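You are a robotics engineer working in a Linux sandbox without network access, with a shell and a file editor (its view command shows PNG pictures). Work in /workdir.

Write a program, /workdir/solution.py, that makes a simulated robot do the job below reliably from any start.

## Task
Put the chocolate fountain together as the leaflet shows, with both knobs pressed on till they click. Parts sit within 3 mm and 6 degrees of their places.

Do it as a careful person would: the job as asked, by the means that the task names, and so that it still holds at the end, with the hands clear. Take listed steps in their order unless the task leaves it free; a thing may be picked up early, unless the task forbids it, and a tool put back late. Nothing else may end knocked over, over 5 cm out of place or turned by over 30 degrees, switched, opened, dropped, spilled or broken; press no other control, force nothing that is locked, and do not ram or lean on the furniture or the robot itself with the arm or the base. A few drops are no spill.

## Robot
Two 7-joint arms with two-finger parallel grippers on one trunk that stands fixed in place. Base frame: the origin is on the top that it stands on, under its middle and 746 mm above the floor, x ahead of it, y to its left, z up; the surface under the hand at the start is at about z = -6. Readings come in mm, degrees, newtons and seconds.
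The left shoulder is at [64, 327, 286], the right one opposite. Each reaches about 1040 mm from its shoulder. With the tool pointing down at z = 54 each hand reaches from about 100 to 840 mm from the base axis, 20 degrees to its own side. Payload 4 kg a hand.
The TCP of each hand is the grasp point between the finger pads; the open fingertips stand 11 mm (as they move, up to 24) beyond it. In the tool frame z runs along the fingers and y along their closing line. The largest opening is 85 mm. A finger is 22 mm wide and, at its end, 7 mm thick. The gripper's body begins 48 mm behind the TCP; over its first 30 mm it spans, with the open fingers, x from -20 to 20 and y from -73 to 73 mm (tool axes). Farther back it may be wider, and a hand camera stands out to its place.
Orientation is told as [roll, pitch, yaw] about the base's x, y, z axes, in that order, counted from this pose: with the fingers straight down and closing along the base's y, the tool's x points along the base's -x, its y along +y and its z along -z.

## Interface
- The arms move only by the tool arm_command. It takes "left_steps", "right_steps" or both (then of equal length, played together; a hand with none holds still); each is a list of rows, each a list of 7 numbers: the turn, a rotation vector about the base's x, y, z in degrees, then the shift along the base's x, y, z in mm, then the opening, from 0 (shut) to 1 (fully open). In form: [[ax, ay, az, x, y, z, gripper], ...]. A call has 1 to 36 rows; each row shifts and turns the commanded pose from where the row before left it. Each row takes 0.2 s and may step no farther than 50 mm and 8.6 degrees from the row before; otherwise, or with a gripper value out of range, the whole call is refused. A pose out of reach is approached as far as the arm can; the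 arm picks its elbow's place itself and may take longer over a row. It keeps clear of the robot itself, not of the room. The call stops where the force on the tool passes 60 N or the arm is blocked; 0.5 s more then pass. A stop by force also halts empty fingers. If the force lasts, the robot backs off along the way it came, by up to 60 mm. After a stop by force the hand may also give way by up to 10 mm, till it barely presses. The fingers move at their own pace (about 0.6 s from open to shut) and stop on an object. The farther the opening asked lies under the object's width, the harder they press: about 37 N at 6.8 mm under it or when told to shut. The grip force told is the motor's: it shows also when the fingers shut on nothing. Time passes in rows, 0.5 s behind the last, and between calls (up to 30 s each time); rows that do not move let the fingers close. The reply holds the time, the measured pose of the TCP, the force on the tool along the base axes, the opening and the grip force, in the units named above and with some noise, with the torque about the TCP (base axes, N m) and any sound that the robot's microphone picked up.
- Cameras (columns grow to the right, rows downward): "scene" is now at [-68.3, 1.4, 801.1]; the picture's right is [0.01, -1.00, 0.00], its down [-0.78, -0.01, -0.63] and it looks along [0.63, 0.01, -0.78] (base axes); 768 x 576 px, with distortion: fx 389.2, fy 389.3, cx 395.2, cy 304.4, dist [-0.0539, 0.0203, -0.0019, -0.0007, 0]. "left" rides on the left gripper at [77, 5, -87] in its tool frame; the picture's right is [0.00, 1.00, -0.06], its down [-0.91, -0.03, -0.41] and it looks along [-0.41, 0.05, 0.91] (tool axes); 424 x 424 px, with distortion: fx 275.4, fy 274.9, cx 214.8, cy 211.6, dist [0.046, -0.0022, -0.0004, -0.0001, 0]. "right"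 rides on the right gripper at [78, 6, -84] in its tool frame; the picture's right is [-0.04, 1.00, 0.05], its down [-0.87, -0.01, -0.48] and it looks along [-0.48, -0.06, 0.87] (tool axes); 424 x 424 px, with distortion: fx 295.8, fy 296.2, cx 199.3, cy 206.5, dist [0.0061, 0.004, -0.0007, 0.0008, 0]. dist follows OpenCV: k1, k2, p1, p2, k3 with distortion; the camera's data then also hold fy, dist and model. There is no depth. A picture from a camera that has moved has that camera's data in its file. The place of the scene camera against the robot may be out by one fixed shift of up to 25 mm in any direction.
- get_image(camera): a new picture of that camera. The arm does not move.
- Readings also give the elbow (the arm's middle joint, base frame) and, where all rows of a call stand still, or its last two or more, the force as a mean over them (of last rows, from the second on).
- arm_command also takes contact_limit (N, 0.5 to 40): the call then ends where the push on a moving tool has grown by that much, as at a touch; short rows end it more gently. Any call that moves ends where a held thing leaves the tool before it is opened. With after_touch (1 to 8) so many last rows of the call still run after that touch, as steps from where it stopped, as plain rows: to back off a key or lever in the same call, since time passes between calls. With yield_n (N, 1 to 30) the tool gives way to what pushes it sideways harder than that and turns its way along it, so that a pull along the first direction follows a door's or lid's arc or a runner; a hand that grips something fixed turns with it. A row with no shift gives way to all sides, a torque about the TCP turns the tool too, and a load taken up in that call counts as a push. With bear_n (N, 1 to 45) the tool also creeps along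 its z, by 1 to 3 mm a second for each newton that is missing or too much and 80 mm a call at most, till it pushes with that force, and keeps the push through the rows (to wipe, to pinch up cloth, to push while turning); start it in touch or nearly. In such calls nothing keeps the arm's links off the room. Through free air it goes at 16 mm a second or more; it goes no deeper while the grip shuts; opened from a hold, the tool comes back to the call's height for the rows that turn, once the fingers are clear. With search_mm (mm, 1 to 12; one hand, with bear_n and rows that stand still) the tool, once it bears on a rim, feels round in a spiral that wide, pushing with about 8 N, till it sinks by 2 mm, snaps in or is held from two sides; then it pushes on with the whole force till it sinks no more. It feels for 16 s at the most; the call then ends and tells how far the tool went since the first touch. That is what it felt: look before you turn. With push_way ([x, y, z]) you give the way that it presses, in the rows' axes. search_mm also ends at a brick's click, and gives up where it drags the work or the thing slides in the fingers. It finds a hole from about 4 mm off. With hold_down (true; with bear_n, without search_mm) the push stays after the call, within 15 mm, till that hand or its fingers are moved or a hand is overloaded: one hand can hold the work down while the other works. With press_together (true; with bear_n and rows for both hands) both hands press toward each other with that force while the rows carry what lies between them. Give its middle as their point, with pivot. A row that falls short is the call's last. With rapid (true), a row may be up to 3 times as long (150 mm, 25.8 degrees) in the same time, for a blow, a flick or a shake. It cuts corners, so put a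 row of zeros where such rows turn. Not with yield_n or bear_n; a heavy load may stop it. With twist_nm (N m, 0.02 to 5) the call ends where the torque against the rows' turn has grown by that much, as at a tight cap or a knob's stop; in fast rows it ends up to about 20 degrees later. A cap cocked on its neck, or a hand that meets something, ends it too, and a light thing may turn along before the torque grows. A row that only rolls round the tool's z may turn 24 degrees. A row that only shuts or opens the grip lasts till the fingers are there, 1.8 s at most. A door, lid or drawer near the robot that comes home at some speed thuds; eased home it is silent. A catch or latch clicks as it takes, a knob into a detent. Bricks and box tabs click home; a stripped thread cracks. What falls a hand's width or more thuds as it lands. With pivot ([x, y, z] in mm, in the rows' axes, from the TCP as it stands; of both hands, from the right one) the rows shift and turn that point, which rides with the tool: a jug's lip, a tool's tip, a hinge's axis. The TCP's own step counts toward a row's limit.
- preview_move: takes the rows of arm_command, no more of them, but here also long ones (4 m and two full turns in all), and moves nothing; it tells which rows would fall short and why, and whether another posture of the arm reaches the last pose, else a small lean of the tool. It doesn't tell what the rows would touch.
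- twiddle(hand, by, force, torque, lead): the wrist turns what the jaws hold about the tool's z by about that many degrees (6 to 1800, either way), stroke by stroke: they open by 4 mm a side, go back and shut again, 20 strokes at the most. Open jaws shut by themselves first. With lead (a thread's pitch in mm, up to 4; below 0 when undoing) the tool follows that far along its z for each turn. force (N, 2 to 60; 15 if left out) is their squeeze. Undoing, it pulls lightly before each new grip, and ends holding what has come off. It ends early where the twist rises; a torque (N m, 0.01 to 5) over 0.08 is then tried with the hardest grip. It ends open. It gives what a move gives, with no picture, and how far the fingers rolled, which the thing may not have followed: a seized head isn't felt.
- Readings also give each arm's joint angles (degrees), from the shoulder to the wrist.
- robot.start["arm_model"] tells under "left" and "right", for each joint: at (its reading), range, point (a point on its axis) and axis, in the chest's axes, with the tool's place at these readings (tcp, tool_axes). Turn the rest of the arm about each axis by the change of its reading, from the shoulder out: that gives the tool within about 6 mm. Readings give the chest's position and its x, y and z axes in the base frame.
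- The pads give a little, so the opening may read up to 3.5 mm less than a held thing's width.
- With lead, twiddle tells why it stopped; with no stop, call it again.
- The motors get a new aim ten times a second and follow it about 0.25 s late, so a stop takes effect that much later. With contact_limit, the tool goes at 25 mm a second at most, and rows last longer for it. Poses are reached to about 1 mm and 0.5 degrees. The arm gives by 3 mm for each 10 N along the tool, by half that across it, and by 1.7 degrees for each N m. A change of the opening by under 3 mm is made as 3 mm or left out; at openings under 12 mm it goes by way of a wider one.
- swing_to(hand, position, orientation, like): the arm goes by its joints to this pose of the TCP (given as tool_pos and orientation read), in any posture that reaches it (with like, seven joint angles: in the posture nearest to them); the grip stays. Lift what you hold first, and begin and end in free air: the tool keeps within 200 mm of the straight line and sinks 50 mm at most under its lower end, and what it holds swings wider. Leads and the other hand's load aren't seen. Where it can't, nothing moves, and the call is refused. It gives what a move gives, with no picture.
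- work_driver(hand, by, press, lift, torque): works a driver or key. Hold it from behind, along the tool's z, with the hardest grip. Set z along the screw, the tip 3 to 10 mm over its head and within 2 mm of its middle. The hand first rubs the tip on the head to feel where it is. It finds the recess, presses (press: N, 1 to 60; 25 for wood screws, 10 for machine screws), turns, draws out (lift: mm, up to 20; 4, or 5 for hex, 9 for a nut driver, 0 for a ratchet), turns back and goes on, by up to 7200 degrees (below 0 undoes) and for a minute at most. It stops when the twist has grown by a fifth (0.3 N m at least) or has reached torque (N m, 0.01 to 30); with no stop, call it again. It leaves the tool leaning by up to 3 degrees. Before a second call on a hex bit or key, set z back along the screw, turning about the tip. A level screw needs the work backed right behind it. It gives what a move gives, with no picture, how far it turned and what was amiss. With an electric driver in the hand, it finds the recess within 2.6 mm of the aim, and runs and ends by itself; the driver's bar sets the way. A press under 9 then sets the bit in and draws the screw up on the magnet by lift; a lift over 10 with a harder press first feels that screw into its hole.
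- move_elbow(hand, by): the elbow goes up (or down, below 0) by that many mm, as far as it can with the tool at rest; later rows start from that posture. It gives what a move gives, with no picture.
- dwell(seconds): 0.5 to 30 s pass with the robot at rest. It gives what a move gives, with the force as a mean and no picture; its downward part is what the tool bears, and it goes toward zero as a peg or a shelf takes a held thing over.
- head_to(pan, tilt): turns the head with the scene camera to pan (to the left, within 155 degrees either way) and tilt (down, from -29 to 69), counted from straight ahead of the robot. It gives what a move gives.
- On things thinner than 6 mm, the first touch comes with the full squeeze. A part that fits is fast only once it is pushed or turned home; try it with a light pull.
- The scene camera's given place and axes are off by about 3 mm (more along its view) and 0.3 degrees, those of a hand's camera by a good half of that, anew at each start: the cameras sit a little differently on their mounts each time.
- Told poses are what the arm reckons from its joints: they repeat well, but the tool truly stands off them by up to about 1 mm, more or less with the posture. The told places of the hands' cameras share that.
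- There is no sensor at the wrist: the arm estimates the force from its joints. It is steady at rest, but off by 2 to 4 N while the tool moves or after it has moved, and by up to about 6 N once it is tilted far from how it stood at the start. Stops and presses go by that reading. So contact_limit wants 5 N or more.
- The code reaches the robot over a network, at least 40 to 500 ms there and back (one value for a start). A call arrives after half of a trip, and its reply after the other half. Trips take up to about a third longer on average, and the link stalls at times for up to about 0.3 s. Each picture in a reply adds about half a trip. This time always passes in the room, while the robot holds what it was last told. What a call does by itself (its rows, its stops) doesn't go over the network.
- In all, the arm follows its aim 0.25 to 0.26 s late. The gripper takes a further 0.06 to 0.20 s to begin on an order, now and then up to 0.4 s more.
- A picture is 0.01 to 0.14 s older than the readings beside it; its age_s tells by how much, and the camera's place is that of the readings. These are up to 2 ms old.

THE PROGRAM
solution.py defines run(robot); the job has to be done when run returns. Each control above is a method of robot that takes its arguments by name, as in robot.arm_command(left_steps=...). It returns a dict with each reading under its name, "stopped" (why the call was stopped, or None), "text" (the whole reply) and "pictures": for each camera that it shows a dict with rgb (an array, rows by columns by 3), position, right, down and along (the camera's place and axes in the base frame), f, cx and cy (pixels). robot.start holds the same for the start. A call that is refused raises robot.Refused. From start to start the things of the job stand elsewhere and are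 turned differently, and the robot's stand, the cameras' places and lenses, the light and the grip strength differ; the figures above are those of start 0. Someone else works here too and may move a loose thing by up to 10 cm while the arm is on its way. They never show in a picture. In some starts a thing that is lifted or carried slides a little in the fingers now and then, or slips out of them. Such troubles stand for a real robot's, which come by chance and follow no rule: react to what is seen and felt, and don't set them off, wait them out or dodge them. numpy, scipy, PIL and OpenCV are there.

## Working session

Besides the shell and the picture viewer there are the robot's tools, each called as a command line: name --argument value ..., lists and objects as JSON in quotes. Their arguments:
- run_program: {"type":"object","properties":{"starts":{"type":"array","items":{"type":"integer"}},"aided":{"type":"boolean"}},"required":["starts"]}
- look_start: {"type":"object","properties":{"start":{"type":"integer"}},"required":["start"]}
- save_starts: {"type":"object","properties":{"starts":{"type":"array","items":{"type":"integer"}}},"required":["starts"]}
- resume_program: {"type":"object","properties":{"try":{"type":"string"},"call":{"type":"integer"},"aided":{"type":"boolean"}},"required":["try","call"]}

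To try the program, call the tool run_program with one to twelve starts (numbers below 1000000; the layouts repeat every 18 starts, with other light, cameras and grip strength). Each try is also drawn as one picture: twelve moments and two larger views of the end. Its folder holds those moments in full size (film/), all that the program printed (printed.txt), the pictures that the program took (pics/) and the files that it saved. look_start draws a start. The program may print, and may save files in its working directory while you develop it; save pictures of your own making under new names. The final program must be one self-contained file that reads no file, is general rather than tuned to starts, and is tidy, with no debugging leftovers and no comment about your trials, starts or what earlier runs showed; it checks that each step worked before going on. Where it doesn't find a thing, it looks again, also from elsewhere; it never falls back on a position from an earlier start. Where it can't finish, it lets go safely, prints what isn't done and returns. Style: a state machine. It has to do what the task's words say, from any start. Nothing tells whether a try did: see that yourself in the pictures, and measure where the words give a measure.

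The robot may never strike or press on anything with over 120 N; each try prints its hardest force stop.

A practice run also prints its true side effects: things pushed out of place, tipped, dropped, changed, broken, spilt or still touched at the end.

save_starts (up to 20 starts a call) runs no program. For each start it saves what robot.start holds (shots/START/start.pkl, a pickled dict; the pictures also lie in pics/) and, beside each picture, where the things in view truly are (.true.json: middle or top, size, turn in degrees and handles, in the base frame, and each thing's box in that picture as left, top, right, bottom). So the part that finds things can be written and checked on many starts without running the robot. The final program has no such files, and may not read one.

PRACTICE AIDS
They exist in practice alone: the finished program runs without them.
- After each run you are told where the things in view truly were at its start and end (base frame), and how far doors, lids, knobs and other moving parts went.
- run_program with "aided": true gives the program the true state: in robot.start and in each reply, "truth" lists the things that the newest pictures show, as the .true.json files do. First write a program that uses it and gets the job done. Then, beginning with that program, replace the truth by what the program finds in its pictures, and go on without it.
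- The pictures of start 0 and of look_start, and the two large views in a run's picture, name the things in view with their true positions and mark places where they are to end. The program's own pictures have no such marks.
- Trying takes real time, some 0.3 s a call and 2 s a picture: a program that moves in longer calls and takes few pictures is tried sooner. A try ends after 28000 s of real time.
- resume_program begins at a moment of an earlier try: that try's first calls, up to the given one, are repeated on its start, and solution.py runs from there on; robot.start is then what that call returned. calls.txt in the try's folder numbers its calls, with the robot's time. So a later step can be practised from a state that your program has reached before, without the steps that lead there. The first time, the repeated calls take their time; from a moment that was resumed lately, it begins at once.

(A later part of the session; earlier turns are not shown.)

run_program --starts '[0,1,2,3,6,7,9,10,11,14]' --aided true

```text
start 0: the program ran to its end; ended at 241 s after 98 calls; force stops 0; side effects: none; picture: runs/011_start0/film.png
truly, at the start (base frame, mm): seal ring middle [382.0, 368.0, 11.0]; auger middle [397.0, 221.0, 84.0], turned -156.0 degrees; tower tube middle [710.0, 238.0, 13.0], turned 91.0 degrees; large fountain tier middle [469.0, -183.0, 26.0], turned -5.0 degrees; tower tube middle [621.0, 152.0, 38.0], turned -125.0 degrees; medium fountain tier middle [644.0, -343.0, 26.0], turned 8.0 degrees; tower tube middle [562.0, 247.0, 38.0], turned 163.0 degrees; small fountain tier middle [668.0, -207.0, 26.0], turned -100.0 degrees; fountain crown middle [445.0, -362.0, 20.0], turned -30.0 degrees; motor knob middle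 [474.0, 351.0, 16.0], turned -122.0 degrees; chocolate fountain leaflet middle [238.0, 35.0, 131.0], turned 95.0 degrees; chocolate fountain base middle [509.0, 41.0, 52.0], turned 96.0 degrees; fountain work board middle [531.0, 16.0, 8.0], turned 96.0 degrees
truly, at the end (base frame, mm): seal ring middle [400.0, 364.0, 11.0]; auger middle [397.0, 221.0, 84.0], turned -156.0 degrees; tower tube middle [710.0, 238.0, 13.0], turned 91.0 degrees; large fountain tier middle [469.0, -183.0, 26.0], turned -5.0 degrees; tower tube middle [621.0, 152.0, 38.0], turned -125.0 degrees; medium fountain tier middle [644.0, -343.0, 26.0], turned 8.0 degrees; tower tube middle [562.0, 247.0, 38.0], turned 163.0 degrees; small fountain tier middle [668.0, -207.0, 26.0], turned -100.0 degrees; fountain crown middle [445.0, -362.0, 20.0], turned -30.0 degrees; heat knob middle [470.0, 138.0, 55.0], turned 105.0 degrees; motor knob middle [474.0, 351.0, 16.0], turned -122.0 degrees

start 1: the program ran to its end; ended at 178 s after 67 calls; force stops 0; side effects: fountain base is still touched; fountain seal is still touched; picture: runs/011_start1/film.png
truly, at the start (base frame, mm): seal ring middle [600.0, 251.0, 8.0]; auger middle [479.0, 111.0, 82.0], turned 85.0 degrees; tower tube middle [711.0, 34.0, 35.0], turned 64.0 degrees; large fountain tier middle [485.0, -364.0, 23.0], turned -148.0 degrees; tower tube middle [761.0, -106.0, 11.0], turned -90.0 degrees; medium fountain tier middle [663.0, -444.0, 23.0], turned -46.0 degrees; tower tube middle [390.0, 169.0, 11.0], turned -98.0 degrees; small fountain tier middle [701.0, -236.0, 23.0], turned -119.0 degrees; fountain crown middle [488.0, -485.0, 18.0], turned -8.0 degrees; heat knob middle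 [711.0, 200.0, 14.0], turned -20.0 degrees; motor knob middle [696.0, 256.0, 14.0], turned 87.0 degrees; chocolate fountain base middle [546.0, -107.0, 50.0], turned 87.0 degrees; chocolate fountain leaflet middle [267.0, -161.0, 120.0], turned 89.0 degrees; fountain work board middle [564.0, -134.0, 6.0], turned 87.0 degrees
truly, at the end (base frame, mm): seal ring middle [544.0, -143.0, 67.0]; auger middle [479.0, 111.0, 82.0], turned 85.0 degrees; tower tube middle [711.0, 34.0, 35.0], turned 64.0 degrees; large fountain tier middle [485.0, -364.0, 23.0], turned -148.0 degrees; tower tube middle [761.0, -106.0, 11.0], turned -90.0 degrees; medium fountain tier middle [663.0, -444.0, 23.0], turned -46.0 degrees; tower tube middle [390.0, 169.0, 11.0], turned -98.0 degrees; small fountain tier middle [701.0, -236.0, 23.0], turned -119.0 degrees; fountain crown middle [488.0, -485.0, 18.0], turned -8.0 degrees; heat knob middle [711.0, 200.0, 14.0], turned -20.0 degrees; motor knob middle [696.0, 256.0, 14.0], turned 87.0 degrees; chocolate fountain base middle [546.0, -107.0, 50.0], turned 87.0 degrees; fountain work board middle [564.0, -134.0, 6.0], turned 87.0 degrees; chocolate fountain leaflet middle [267.0, -161.0, 120.0], turned 89.0 degrees
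 **({"contact_limit": touch} if touch else {}))["stopped"]
               ~~~~~~~~~^^^^^^^^^^^^^^^^^^^^^^^^^^^^^^^^^^^^^^^^^^^^^^^^^^^^^^^^^^^^^^^^^^^^^^^
  File "solution.py", line 1035, in rows
    self.check_load()
    ~~~~~~~~~~~~~~~^^
  File "solution.py", line 1051, in check_load
    raise Setback(f"the part has left the {self.name} hand")
<run_path>.Setback: the part has left the left hand

start 2: the program ran to its end; ended at 184 s after 60 calls; force stops 0; side effects: fountain seal is still touched; picture: runs/011_start2/film.png
truly, at the start (base frame, mm): seal ring middle [683.0, 378.0, 9.0]; auger middle [431.0, 199.0, 84.0], turned -170.0 degrees; tower tube middle [690.0, 97.0, 36.0], turned -100.0 degrees; large fountain tier middle [473.0, -247.0, 25.0], turned -52.0 degrees; tower tube middle [428.0, 345.0, 36.0], turned 89.0 degrees; medium fountain tier middle [650.0, -342.0, 25.0], turned -122.0 degrees; tower tube middle [596.0, 250.0, 36.0], turned -177.0 degrees; small fountain tier middle [721.0, -205.0, 20.0], turned -153.0 degrees; fountain crown middle [432.0, -407.0, 19.0], turned 99.0 degrees; heat knob middle [491.0, 316.0, 15.0], turned -28.0 degrees; motor knob middle [612.0, 395.0, 15.0], turned -133.0 degrees; chocolate fountain base middle [529.0, 12.0, 51.0], turned 90.0 degrees; chocolate fountain leaflet middle [257.0, -18.0, 125.0], turned 86.0 degrees; fountain work board middle [549.0, -15.0, 7.0], turned 90.0 degrees
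truly, at the end (base frame, mm): seal ring middle [684.0, 378.0, 51.0]; auger middle [431.0, 199.0, 84.0], turned -170.0 degrees; tower tube middle [690.0, 97.0, 36.0], turned -100.0 degrees; large fountain tier middle [473.0, -247.0, 25.0], turned -52.0 degrees; tower tube middle [428.0, 345.0, 36.0], turned 89.0 degrees; medium fountain tier middle [650.0, -342.0, 25.0], turned -122.0 degrees; tower tube middle [596.0, 250.0, 36.0], turned -177.0 degrees; small fountain tier middle [721.0, -205.0, 20.0], turned -153.0 degrees; fountain crown middle [432.0, -407.0, 19.0], turned 99.0 degrees; heat knob middle [491.0, 316.0, 15.0], turned -28.0 degrees; motor knob middle [612.0, 395.0, 15.0], turned -133.0 degrees; chocolate fountain base middle [529.0, 12.0, 51.0], turned 90.0 degrees; fountain work board middle [549.0, -15.0, 7.0], turned 90.0 degrees
 **({"contact_limit": touch} if touch else {}))["stopped"]
               ~~~~~~~~~^^^^^^^^^^^^^^^^^^^^^^^^^^^^^^^^^^^^^^^^^^^^^^^^^^^^^^^^^^^^^^^^^^^^^^^
  File "solution.py", line 1035, in rows
    self.check_load()
    ~~~~~~~~~~~~~~~^^
  File "solution.py", line 1051, in check_load
    raise Setback(f"the part has left the {self.name} hand")
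<run_path>.Setback: the part has left the left hand

start 3: the program ran to its end; ended at 174 s after 64 calls; force stops 0; side effects: fountain seal is still touched; picture: runs/011_start3/film.png
truly, at the start (base frame, mm): seal ring middle [494.0, 375.0, 12.0]; auger middle [426.0, 208.0, 84.0], turned 150.0 degrees; tower tube middle [737.0, 340.0, 14.0], turned 78.0 degrees; large fountain tier middle [556.0, -208.0, 26.0], turned -7.0 degrees; tower tube middle [656.0, 110.0, 38.0], turned 95.0 degrees; medium fountain tier middle [568.0, -373.0, 26.0], turned 154.0 degrees; tower tube middle [413.0, 283.0, 38.0], turned 164.0 degrees; small fountain tier middle [665.0, -13.0, 26.0], turned 3.0 degrees; fountain crown middle [385.0, -383.0, 21.0], turned -104.0 degrees; heat knob middle [560.0, 182.0, 17.0], turned -175.0 degrees; motor knob middle [560.0, 382.0, 17.0], turned 31.0 degrees; chocolate fountain leaflet middle [237.0, 29.0, 132.0], turned 95.0 degrees; chocolate fountain base middle [511.0, 19.0, 52.0], turned 88.0 degrees; fountain work board middle [529.0, -8.0, 9.0], turned 88.0 degrees
truly, at the end (base frame, mm): seal ring middle [494.0, 375.0, 56.0]; auger middle [426.0, 208.0, 84.0], turned 150.0 degrees; tower tube middle [737.0, 340.0, 14.0], turned 78.0 degrees; large fountain tier middle [556.0, -208.0, 26.0], turned -7.0 degrees; tower tube middle [656.0, 110.0, 38.0], turned 95.0 degrees; medium fountain tier middle [568.0, -373.0, 26.0], turned 154.0 degrees; tower tube middle [413.0, 283.0, 38.0], turned 164.0 degrees; small fountain tier middle [665.0, -13.0, 26.0], turned 3.0 degrees; fountain crown middle [385.0, -383.0, 21.0], turned -104.0 degrees; heat knob middle [560.0, 182.0, 17.0], turned -175.0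 degrees; motor knob middle [560.0, 382.0, 17.0], turned 31.0 degrees; chocolate fountain base middle [511.0, 19.0, 52.0], turned 88.0 degrees; fountain work board middle [529.0, -8.0, 9.0], turned 88.0 degrees; chocolate fountain leaflet middle [237.0, 29.0, 132.0], turned 95.0 degrees
 **({"contact_limit": touch} if touch else {}))["stopped"]
               ~~~~~~~~~^^^^^^^^^^^^^^^^^^^^^^^^^^^^^^^^^^^^^^^^^^^^^^^^^^^^^^^^^^^^^^^^^^^^^^^
  File "solution.py", line 1035, in rows
    self.check_load()
    ~~~~~~~~~~~~~~~^^
  File "solution.py", line 1051, in check_load
    raise Setback(f"the part has left the {self.name} hand")
<run_path>.Setback: the part has left the left hand

start 6: the program ran to its end; ended at 186 s after 57 calls; force stops 0; side effects: fountain seal is still touched; picture: runs/011_start6/film.png
truly, at the start (base frame, mm): seal ring middle [692.0, 170.0, 13.0]; auger middle [449.0, 192.0, 84.0], turned -100.0 degrees; tower tube middle [423.0, 256.0, 39.0], turned -82.0 degrees; large fountain tier middle [498.0, -223.0, 28.0], turned -62.0 degrees; tower tube middle [692.0, 58.0, 39.0], turned 156.0 degrees; medium fountain tier middle [673.0, -333.0, 28.0], turned 164.0 degrees; tower tube middle [472.0, 333.0, 39.0], turned -66.0 degrees; small fountain tier middle [697.0, -226.0, 28.0], turned 148.0 degrees; fountain crown middle [503.0, -364.0, 23.0], turned 8.0 degrees; heat knob middle [546.0, 251.0, 18.0], turned 144.0 degrees; motor knob middle [417.0, 361.0, 18.0], turned 87.0 degrees; chocolate fountain base middle [541.0, 15.0, 53.0], turned 91.0 degrees; fountain work board middle [560.0, -10.0, 11.0], turned 91.0 degrees; chocolate fountain leaflet middle [244.0, 38.0, 134.0], turned 84.0 degrees
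truly, at the end (base frame, mm): seal ring middle [691.0, 170.0, 56.0]; auger middle [449.0, 192.0, 84.0], turned -100.0 degrees; tower tube middle [423.0, 256.0, 39.0], turned -82.0 degrees; large fountain tier middle [498.0, -223.0, 28.0], turned -62.0 degrees; tower tube middle [692.0, 58.0, 39.0], turned 156.0 degrees; medium fountain tier middle [673.0, -333.0, 28.0], turned 164.0 degrees; tower tube middle [472.0, 333.0, 39.0], turned -66.0 degrees; small fountain tier middle [697.0, -226.0, 28.0], turned 148.0 degrees; fountain crown middle [503.0, -364.0, 23.0], turned 8.0 degrees; heat knob middle [546.0, 251.0, 18.0], turned 144.0 degrees; motor knob middle [417.0, 361.0, 18.0], turned 87.0 degrees; chocolate fountain base middle [541.0, 15.0, 53.0], turned 91.0 degrees; fountain work board middle [560.0, -10.0, 11.0], turned 91.0 degrees
 **({"contact_limit": touch} if touch else {}))["stopped"]
               ~~~~~~~~~^^^^^^^^^^^^^^^^^^^^^^^^^^^^^^^^^^^^^^^^^^^^^^^^^^^^^^^^^^^^^^^^^^^^^^^
  File "solution.py", line 1035, in rows
    self.check_load()
    ~~~~~~~~~~~~~~~^^
  File "solution.py", line 1051, in check_load
    raise Setback(f"the part has left the {self.name} hand")
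<run_path>.Setback: the part has left the left hand

start 7: the program ran to its end; ended at 239 s after 100 calls; force stops 0; side effects: none; picture: runs/011_start7/film.png
truly, at the start (base frame, mm): seal ring middle [693.0, 352.0, 14.0]; auger middle [487.0, 217.0, 88.0], turned 29.0 degrees; tower tube middle [689.0, 59.0, 41.0], turned 1.0 degrees; large fountain tier middle [455.0, -215.0, 29.0], turned -93.0 degrees; tower tube middle [592.0, 213.0, 41.0], turned -35.0 degrees; medium fountain tier middle [658.0, -324.0, 29.0], turned 1.0 degrees; tower tube middle [536.0, 375.0, 41.0], turned 130.0 degrees; small fountain tier middle [664.0, -149.0, 29.0], turned -169.0 degrees; fountain crown middle [563.0, -355.0, 23.0], turned 5.0 degrees; heat knob middle [592.0, 354.0, 19.0], turned -12.0 degrees; motor knob middle [433.0, 377.0, 19.0], turned -111.0 degrees; chocolate fountain leaflet middle [259.0, 88.0, 134.0], turned 87.0 degrees; chocolate fountain base middle [529.0, 35.0, 55.0], turned 85.0 degrees; fountain work board middle [547.0, 6.0, 11.0], turned 85.0 degrees
truly, at the end (base frame, mm): seal ring middle [526.0, -1.0, 72.0]; auger middle [487.0, 217.0, 88.0], turned 29.0 degrees; tower tube middle [689.0, 59.0, 41.0], turned 1.0 degrees; large fountain tier middle [455.0, -215.0, 29.0], turned -93.0 degrees; tower tube middle [592.0, 213.0, 41.0], turned -35.0 degrees; medium fountain tier middle [658.0, -324.0, 29.0], turned 1.0 degrees; tower tube middle [536.0, 375.0, 41.0], turned 130.0 degrees; small fountain tier middle [664.0, -149.0, 29.0], turned -169.0 degrees; fountain crown middle [563.0, -355.0, 23.0], turned 5.0 degrees; heat knob middle [508.0, 137.0, 59.0], turned -37.0 degrees; motor knob middle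 [433.0, 377.0, 19.0], turned -111.0 degrees

start 9: the program ran to its end; ended at 229 s after 92 calls; force stops 0; side effects: none; picture: runs/011_start9/film.png
truly, at the start (base frame, mm): seal ring middle [634.0, 400.0, 15.0]; auger middle [470.0, 228.0, 89.0], turned 89.0 degrees; tower tube middle [674.0, 280.0, 42.0], turned -82.0 degrees; large fountain tier middle [427.0, -233.0, 30.0], turned 31.0 degrees; tower tube middle [717.0, 391.0, 42.0], turned 92.0 degrees; medium fountain tier middle [597.0, -372.0, 30.0], turned 128.0 degrees; tower tube middle [690.0, 72.0, 42.0], turned 65.0 degrees; small fountain tier middle [660.0, -232.0, 30.0], turned -32.0 degrees; fountain crown middle [557.0, -161.0, 25.0], turned -39.0 degrees; heat knob middle [573.0, 338.0, 20.0], turned 24.0 degrees; motor knob middle [598.0, 296.0, 20.0], turned -48.0 degrees; chocolate fountain leaflet middle [239.0, -35.0, 124.0], turned 87.0 degrees; chocolate fountain base middle [528.0, 41.0, 57.0], turned 83.0 degrees; fountain work board middle [544.0, 12.0, 13.0], turned 83.0 degrees
truly, at the end (base frame, mm): seal ring middle [524.0, 5.0, 74.0]; auger middle [470.0, 228.0, 89.0], turned 89.0 degrees; tower tube middle [674.0, 280.0, 42.0], turned -82.0 degrees; large fountain tier middle [427.0, -233.0, 30.0], turned 31.0 degrees; tower tube middle [717.0, 391.0, 42.0], turned 92.0 degrees; medium fountain tier middle [597.0, -372.0, 30.0], turned 128.0 degrees; tower tube middle [690.0, 72.0, 42.0], turned 65.0 degrees; small fountain tier middle [660.0, -232.0, 30.0], turned -32.0 degrees; fountain crown middle [557.0, -161.0, 25.0], turned -39.0 degrees; heat knob middle [510.0, 145.0, 60.0], turned 7.0 degrees; motor knob middle [598.0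, 296.0, 20.0], turned -48.0 degrees

start 10: the program ran to its end; ended at 161 s after 55 calls; force stops 0; side effects: fountain seal is still touched; picture: runs/011_start10/film.png
truly, at the start (base frame, mm): seal ring middle [553.0, 242.0, 13.0]; auger middle [445.0, 132.0, 85.0], turned 150.0 degrees; tower tube middle [448.0, 226.0, 39.0], turned 55.0 degrees; large fountain tier middle [472.0, -315.0, 28.0], turned 112.0 degrees; tower tube middle [612.0, 144.0, 39.0], turned -70.0 degrees; medium fountain tier middle [610.0, -486.0, 28.0], turned 54.0 degrees; tower tube middle [669.0, 187.0, 39.0], turned -63.0 degrees; small fountain tier middle [666.0, -305.0, 28.0], turned 152.0 degrees; fountain crown middle [410.0, -473.0, 22.0], turned 28.0 degrees; heat knob middle [697.0, 262.0, 18.0], turned -98.0 degrees; motor knob middle [645.0, 270.0, 18.0], turned -98.0 degrees; chocolate fountain base middle [533.0, -82.0, 53.0], turned 87.0 degrees; chocolate fountain leaflet middle [271.0, -182.0, 126.0], turned 85.0 degrees; fountain work board middle [551.0, -109.0, 10.0], turned 87.0 degrees
truly, at the end (base frame, mm): seal ring middle [553.0, 242.0, 55.0]; auger middle [445.0, 132.0, 85.0], turned 150.0 degrees; tower tube middle [448.0, 226.0, 39.0], turned 55.0 degrees; large fountain tier middle [472.0, -315.0, 28.0], turned 112.0 degrees; tower tube middle [612.0, 144.0, 39.0], turned -70.0 degrees; medium fountain tier middle [610.0, -486.0, 28.0], turned 54.0 degrees; tower tube middle [669.0, 187.0, 39.0], turned -63.0 degrees; small fountain tier middle [666.0, -305.0, 28.0], turned 152.0 degrees; fountain crown middle [410.0, -473.0, 22.0], turned 28.0 degrees; motor knob middle [645.0, 270.0, 18.0], turned -98.0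 degrees; chocolate fountain base middle [533.0, -82.0, 53.0], turned 87.0 degrees; fountain work board middle [551.0, -109.0, 10.0], turned 87.0 degrees; chocolate fountain leaflet middle [271.0, -182.0, 126.0], turned 85.0 degrees
 **({"contact_limit": touch} if touch else {}))["stopped"]
               ~~~~~~~~~^^^^^^^^^^^^^^^^^^^^^^^^^^^^^^^^^^^^^^^^^^^^^^^^^^^^^^^^^^^^^^^^^^^^^^^
  File "solution.py", line 1035, in rows
    self.check_load()
    ~~~~~~~~~~~~~~~^^
  File "solution.py", line 1051, in check_load
    raise Setback(f"the part has left the {self.name} hand")
<run_path>.Setback: the part has left the left hand

start 11: the program ran to its end; ended at 224 s after 95 calls; force stops 0; side effects: none; picture: runs/011_start11/film.png
truly, at the start (base frame, mm): seal ring middle [451.0, 208.0, 11.0]; auger middle [488.0, 126.0, 86.0], turned 6.0 degrees; tower tube middle [723.0, -2.0, 41.0], turned 161.0 degrees; large fountain tier middle [532.0, -303.0, 30.0], turned 174.0 degrees; tower tube middle [622.0, 180.0, 41.0], turned 94.0 degrees; medium fountain tier middle [608.0, -418.0, 30.0], turned 54.0 degrees; tower tube middle [733.0, 271.0, 41.0], turned -31.0 degrees; small fountain tier middle [752.0, -255.0, 25.0], turned 15.0 degrees; fountain crown middle [479.0, -419.0, 24.0], turned -88.0 degrees; heat knob middle [506.0, 305.0, 20.0], turned -88.0 degrees; motor knob middle [715.0, -181.0, 20.0], turned 148.0 degrees; chocolate fountain leaflet middle [305.0, -140.0, 135.0], turned 90.0 degrees; chocolate fountain base middle [575.0, -48.0, 55.0], turned 89.0 degrees; fountain work board middle [594.0, -74.0, 12.0], turned 89.0 degrees
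truly, at the end (base frame, mm): seal ring middle [575.0, -83.0, 72.0]; auger middle [488.0, 126.0, 86.0], turned 6.0 degrees; tower tube middle [723.0, -2.0, 41.0], turned 161.0 degrees; large fountain tier middle [532.0, -303.0, 30.0], turned 174.0 degrees; tower tube middle [622.0, 180.0, 41.0], turned 94.0 degrees; medium fountain tier middle [608.0, -418.0, 30.0], turned 54.0 degrees; tower tube middle [733.0, 271.0, 41.0], turned -31.0 degrees; small fountain tier middle [752.0, -255.0, 25.0], turned 14.0 degrees; fountain crown middle [479.0, -419.0, 24.0], turned -88.0 degrees; heat knob middle [550.0, 50.0, 60.0], turned -110.0 degrees; motor knob middle [715.0, -181.0, 20.0], turned 148.0 degrees; chocolate fountain leaflet middle [305.0, -140.0, 135.0], turned 90.0 degrees

start 14: the program ran to its end; ended at 173 s after 58 calls; force stops 0; side effects: none; picture: runs/011_start14/film.png
truly, at the start (base frame, mm): seal ring middle [780.0, 9.0, 7.0]; auger middle [566.0, 162.0, 81.0], turned 139.0 degrees; tower tube middle [679.0, -105.0, 34.0], turned 178.0 degrees; large fountain tier middle [343.0, -154.0, 23.0], turned -35.0 degrees; tower tube middle [702.0, 306.0, 34.0], turned 36.0 degrees; medium fountain tier middle [347.0, -414.0, 23.0], turned -160.0 degrees; tower tube middle [730.0, 236.0, 34.0], turned -14.0 degrees; small fountain tier middle [577.0, -275.0, 19.0], turned -106.0 degrees; fountain crown middle [428.0, -295.0, 18.0], turned 62.0 degrees; heat knob middle [822.0, 140.0, 13.0], turned 124.0 degrees; motor knob middle [545.0, 171.0, 13.0], turned 19.0 degrees; chocolate fountain leaflet middle [341.0, 165.0, 128.0], turned 58.0 degrees; chocolate fountain base middle [532.0, -37.0, 49.0], turned 52.0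 degrees; fountain work board middle [531.0, -69.0, 6.0], turned 52.0 degrees
truly, at the end (base frame, mm): seal ring middle [784.0, 7.0, 4.0]; auger middle [566.0, 162.0, 81.0], turned 139.0 degrees; tower tube middle [679.0, -105.0, 34.0], turned 178.0 degrees; large fountain tier middle [343.0, -154.0, 23.0], turned -35.0 degrees; tower tube middle [702.0, 306.0, 34.0], turned 36.0 degrees; medium fountain tier middle [347.0, -414.0, 23.0], turned -160.0 degrees; tower tube middle [730.0, 236.0, 34.0], turned -14.0 degrees; small fountain tier middle [577.0, -275.0, 19.0], turned -106.0 degrees; fountain crown middle [428.0, -295.0, 18.0], turned 62.0 degrees; heat knob middle [822.0, 140.0, 13.0], turned 124.0 degrees; motor knob middle [545.0, 171.0, 13.0], turned 19.0 degrees; chocolate fountain base middle [532.0, -37.0, 49.0], turned 52.0 degrees; fountain work board middle [531.0, -69.0, 6.0], turned 52.0 degrees; chocolate fountain leaflet middle [341.0, 165.0, 128.0], turned 58.0 degrees
**({"contact_limit": touch} if touch else {}))["stopped"]
               ~~~~~~~~~^^^^^^^^^^^^^^^^^^^^^^^^^^^^^^^^^^^^^^^^^^^^^^^^^^^^^^^^^^^^^^^^^^^^^^^
  File "solution.py", line 1035, in rows
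    self.check_load()
    ~~~~~~~~~~~~~~~^^
  File "solution.py", line 1051, in check_load
    raise Setback(f"the part has left the {self.name} hand")
<run_path>.Setback: the part has left the right hand
```

```bash
cd /workdir; for s in 0 1 2; do echo "#### $s"; grep -v "survey\|\* arm" runs/*1[123]_start$s/log.txt | cut -c1-420; done
```

```text
#### 0
[0] variant [2.5 6. ]
[44] == plan seal ring left tilt 20 az 120 20 cost 0.42 0.35 cpu 0.43 clock 113.00
[46] reach 0.72 [ 1.05 -0.09  0.01] 0.00
[51] grasp 44.84 42.80 0.1
[57] align [-0.44  0.28 -0.45] [-0.78  0.56 -0.28] 1.24 [0.09 0.88] [0.13 0.89]
[58] lower 19.60 True [-0.12 -0.48 19.77] [-1.2 -2.7 -1.3]
[59] lower 11.60 True [ 0.28 -0.58 11.97] [-0.5 -2.8 -0.6]
[60] lower 2.50 True [0.28 0.32 2.47] [-1.7 -1.7 -0.8]
[61] lower -4 True [-0.02 -0.18 -2.23] [ 0.7 -1.9  1.9]
[66] release seal ring [ 0.4  -0.3  -1.77] [-0.19 -0.03 -1.49] 0.29 [0.21 0.57]
[66] == plan heat knob right tilt 0 az -10 10 cost 0.52 0.22 cpu 0.94 clock 182.20
[71] reach 0.65 [0.08 0.48 0.01] 0.00
[76] grasp 25.54 26.40 31.7
[82] align [-0.01  0.16 -0.52] [ 0.53 -0.12  0.86] 0.99 [0.51 0.74] [0.54 0.72]
[83] lower 13.70 True [ 0.24 -0.38 13.47] [1.3 0.2 0.3]
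[84] lower 5.70 True [0.54 0.02 5.47] [1.3 0.9 0.5]
[85] lower 2.50 True [0.04 0.22 2.27] [ 1.7  1.  -0.2]
[86] lower -4 False [0.24 0.62 1.17] [1.  0.6 0.6]
[88] press 12 [0.54 0.72 0.87] [-0.3 -1.  11.1] ht_joint angles: [49.0, 54.7, -0.2, 61.8, 1.1, 63.9, -39.7]
right_elbow: [289.0, -74.1, 528.8]
right joints allow a turn about the tool's z of: [160.0, -240.0]
chest position: [-0.1, 0.0, 285.8]
chest axes: [[1.0, 0.0, 0.0002], [0.0, 1.0, 0.0001], [-0.0002, -0.0001, 1.0]]
head pan, tilt: [0.0, 51.9]
[89] press 22 [0.54 0.62 0.57] [-3.5 -4.6 21.6] ht_joint angles: [49.1, 54.7, -0.2, 61.9, 1.2, 63.8, -39.7]
right_elbow: [289.0, -74.1, 528.8]
right joints allow a turn about the tool's z of: [160.0, -240.0]
chest position: [-0.2, 0.0, 285.8]
chest axes: [[1.0, 0.0, 0.0003], [0.0, 1.0, 0.0001], [-0.0003, -0.0001, 1.0]]
head pan, tilt: [0.0, 51.9]
[90] press 33 [ 2.54  0.52 -8.53] [-5.5 -8.7 34. ] les: [48.6, 55.3, -0.4, 62.3, 0.9, 62.5, -39.3]
right_elbow: [292.9, -74.0, 525.0]
right joints allow a turn about the tool's z of: [160.0, -240.0]
chest position: [-0.2, 0.0, 285.8]
chest axes: [[1.0, 0.0, 0.0005], [0.0, 1.0, 0.0002], [-0.0005, -0.0002, 1.0]]
head pan, tilt: [0.0, 51.9]
heard: snap
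[91] press 45 [ 3.34  0.92 -8.43] [ -3.6 -14.   45.3] oint angles: [48.7, 55.4, -0.3, 62.2, 1.1, 62.4, -39.3]
right_elbow: [291.9, -73.0, 525.0]
right joints allow a turn about the tool's z of: [160.0, -240.0]
chest position: [-0.3, 0.0, 285.8]
chest axes: [[1.0, 0.0, 0.0008], [0.0, 1.0, 0.0], [-0.0008, 0.0, 1.0]]
head pan, tilt: [0.0, 51.9]
heard: pop
[95] release heat knob [0.35 0.41 1.7 ] [0.9  0.67 0.57] 1.69 [0.63 1.  ]
#### 1
[0] variant [4.5 7. ]
[51] == plan seal ring left tilt 0 az 130 90 cost 0.14 0.24 cpu 0.26 clock 117.80
[53] reach 0.75 [ 0.85  0.37 -0.01] 0.00
[58] grasp 44.65 40.90 0.6
[63] align [-0.4  -0.69 -0.6 ] [ 0.31  0.26 -1.02] 0.57 [0.18 0.8 ] [0.25 0.8 ]
[64] lower 19.50 True [ 0.42 -0.43 19.65] [-0.6 -0.5  1.1]
[65] lower 11.50 True [ 0.12  0.37 11.45] [-1.8  0.4  1.8]
[66] lower 2.50 True [ 0.42 -0.03  2.25] [-1.  -0.1  1.9]
[67] SETBACK in lower the part has left the left hand
[67] Traceback (most recent call last):
  File "solution.py", line 1464, in run
    try: Job(_Rec(robot)).run()
         ~~~~~~~~~~~~~~~~~~~~^^
  File "solution.py", line 1218, in run
    state = state()
  File "solution.py", line 1451, in g
    try: r=f(self)
           ~^^^^^^
  File "solution.py", line 1389, in lower
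    free = arm.glide(pose, speed, touch=6)
  File "solution.py", line 1042, in glide
    return not self.rows([step / count] * count, **({"contact_limit": touch} if touch else {}))["stopped"]
               ~~~~~~~~~^^^^^^^^^^^^^^^^^^^^^^^^^^^^^^^^^^^^^^^^^^^^^^^^^^^^^^^^^^^^^^^^^^^^^^^
  File "solution.py", line 1035, in rows
    self.check_load()
    ~~~~~~~~~~~~~~~^^
  File "solution.py", line 1051, in check_load
    raise Setback(f"the part has left the {self.name} hand")
<run_path>.Setback: the part has left the left hand

#### 2
[0] variant [10  8]
[51] == plan seal ring left tilt 0 az 10 -30 cost 0.13 0.23 cpu 0.27 clock 140.20
[53] reach 0.69 [-1.06  0.82 -0.02] 0.00
[58] grasp 45.64 34.70 2.0
[60] SETBACK in grasp the part has left the left hand
[60] Traceback (most recent call last):
  File "solution.py", line 1464, in run
    try: Job(_Rec(robot)).run()
         ~~~~~~~~~~~~~~~~~~~~^^
  File "solution.py", line 1218, in run
    state = state()
  File "solution.py", line 1451, in g
    try: r=f(self)
           ~^^^^^^
  File "solution.py", line 1360, in grasp
    arm.glide(tool.moved(45 * UP), 50)
    ~~~~~~~~~^^^^^^^^^^^^^^^^^^^^^^^^^
  File "solution.py", line 1042, in glide
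    return not self.rows([step / count] * count, **({"contact_limit": touch} if touch else {}))["stopped"]
               ~~~~~~~~~^^^^^^^^^^^^^^^^^^^^^^^^^^^^^^^^^^^^^^^^^^^^^^^^^^^^^^^^^^^^^^^^^^^^^^^
  File "solution.py", line 1035, in rows
    self.check_load()
    ~~~~~~~~~~~~~~~^^
  File "solution.py", line 1051, in check_load
    raise Setback(f"the part has left the {self.name} hand")
<run_path>.Setback: the part has left the left hand
```

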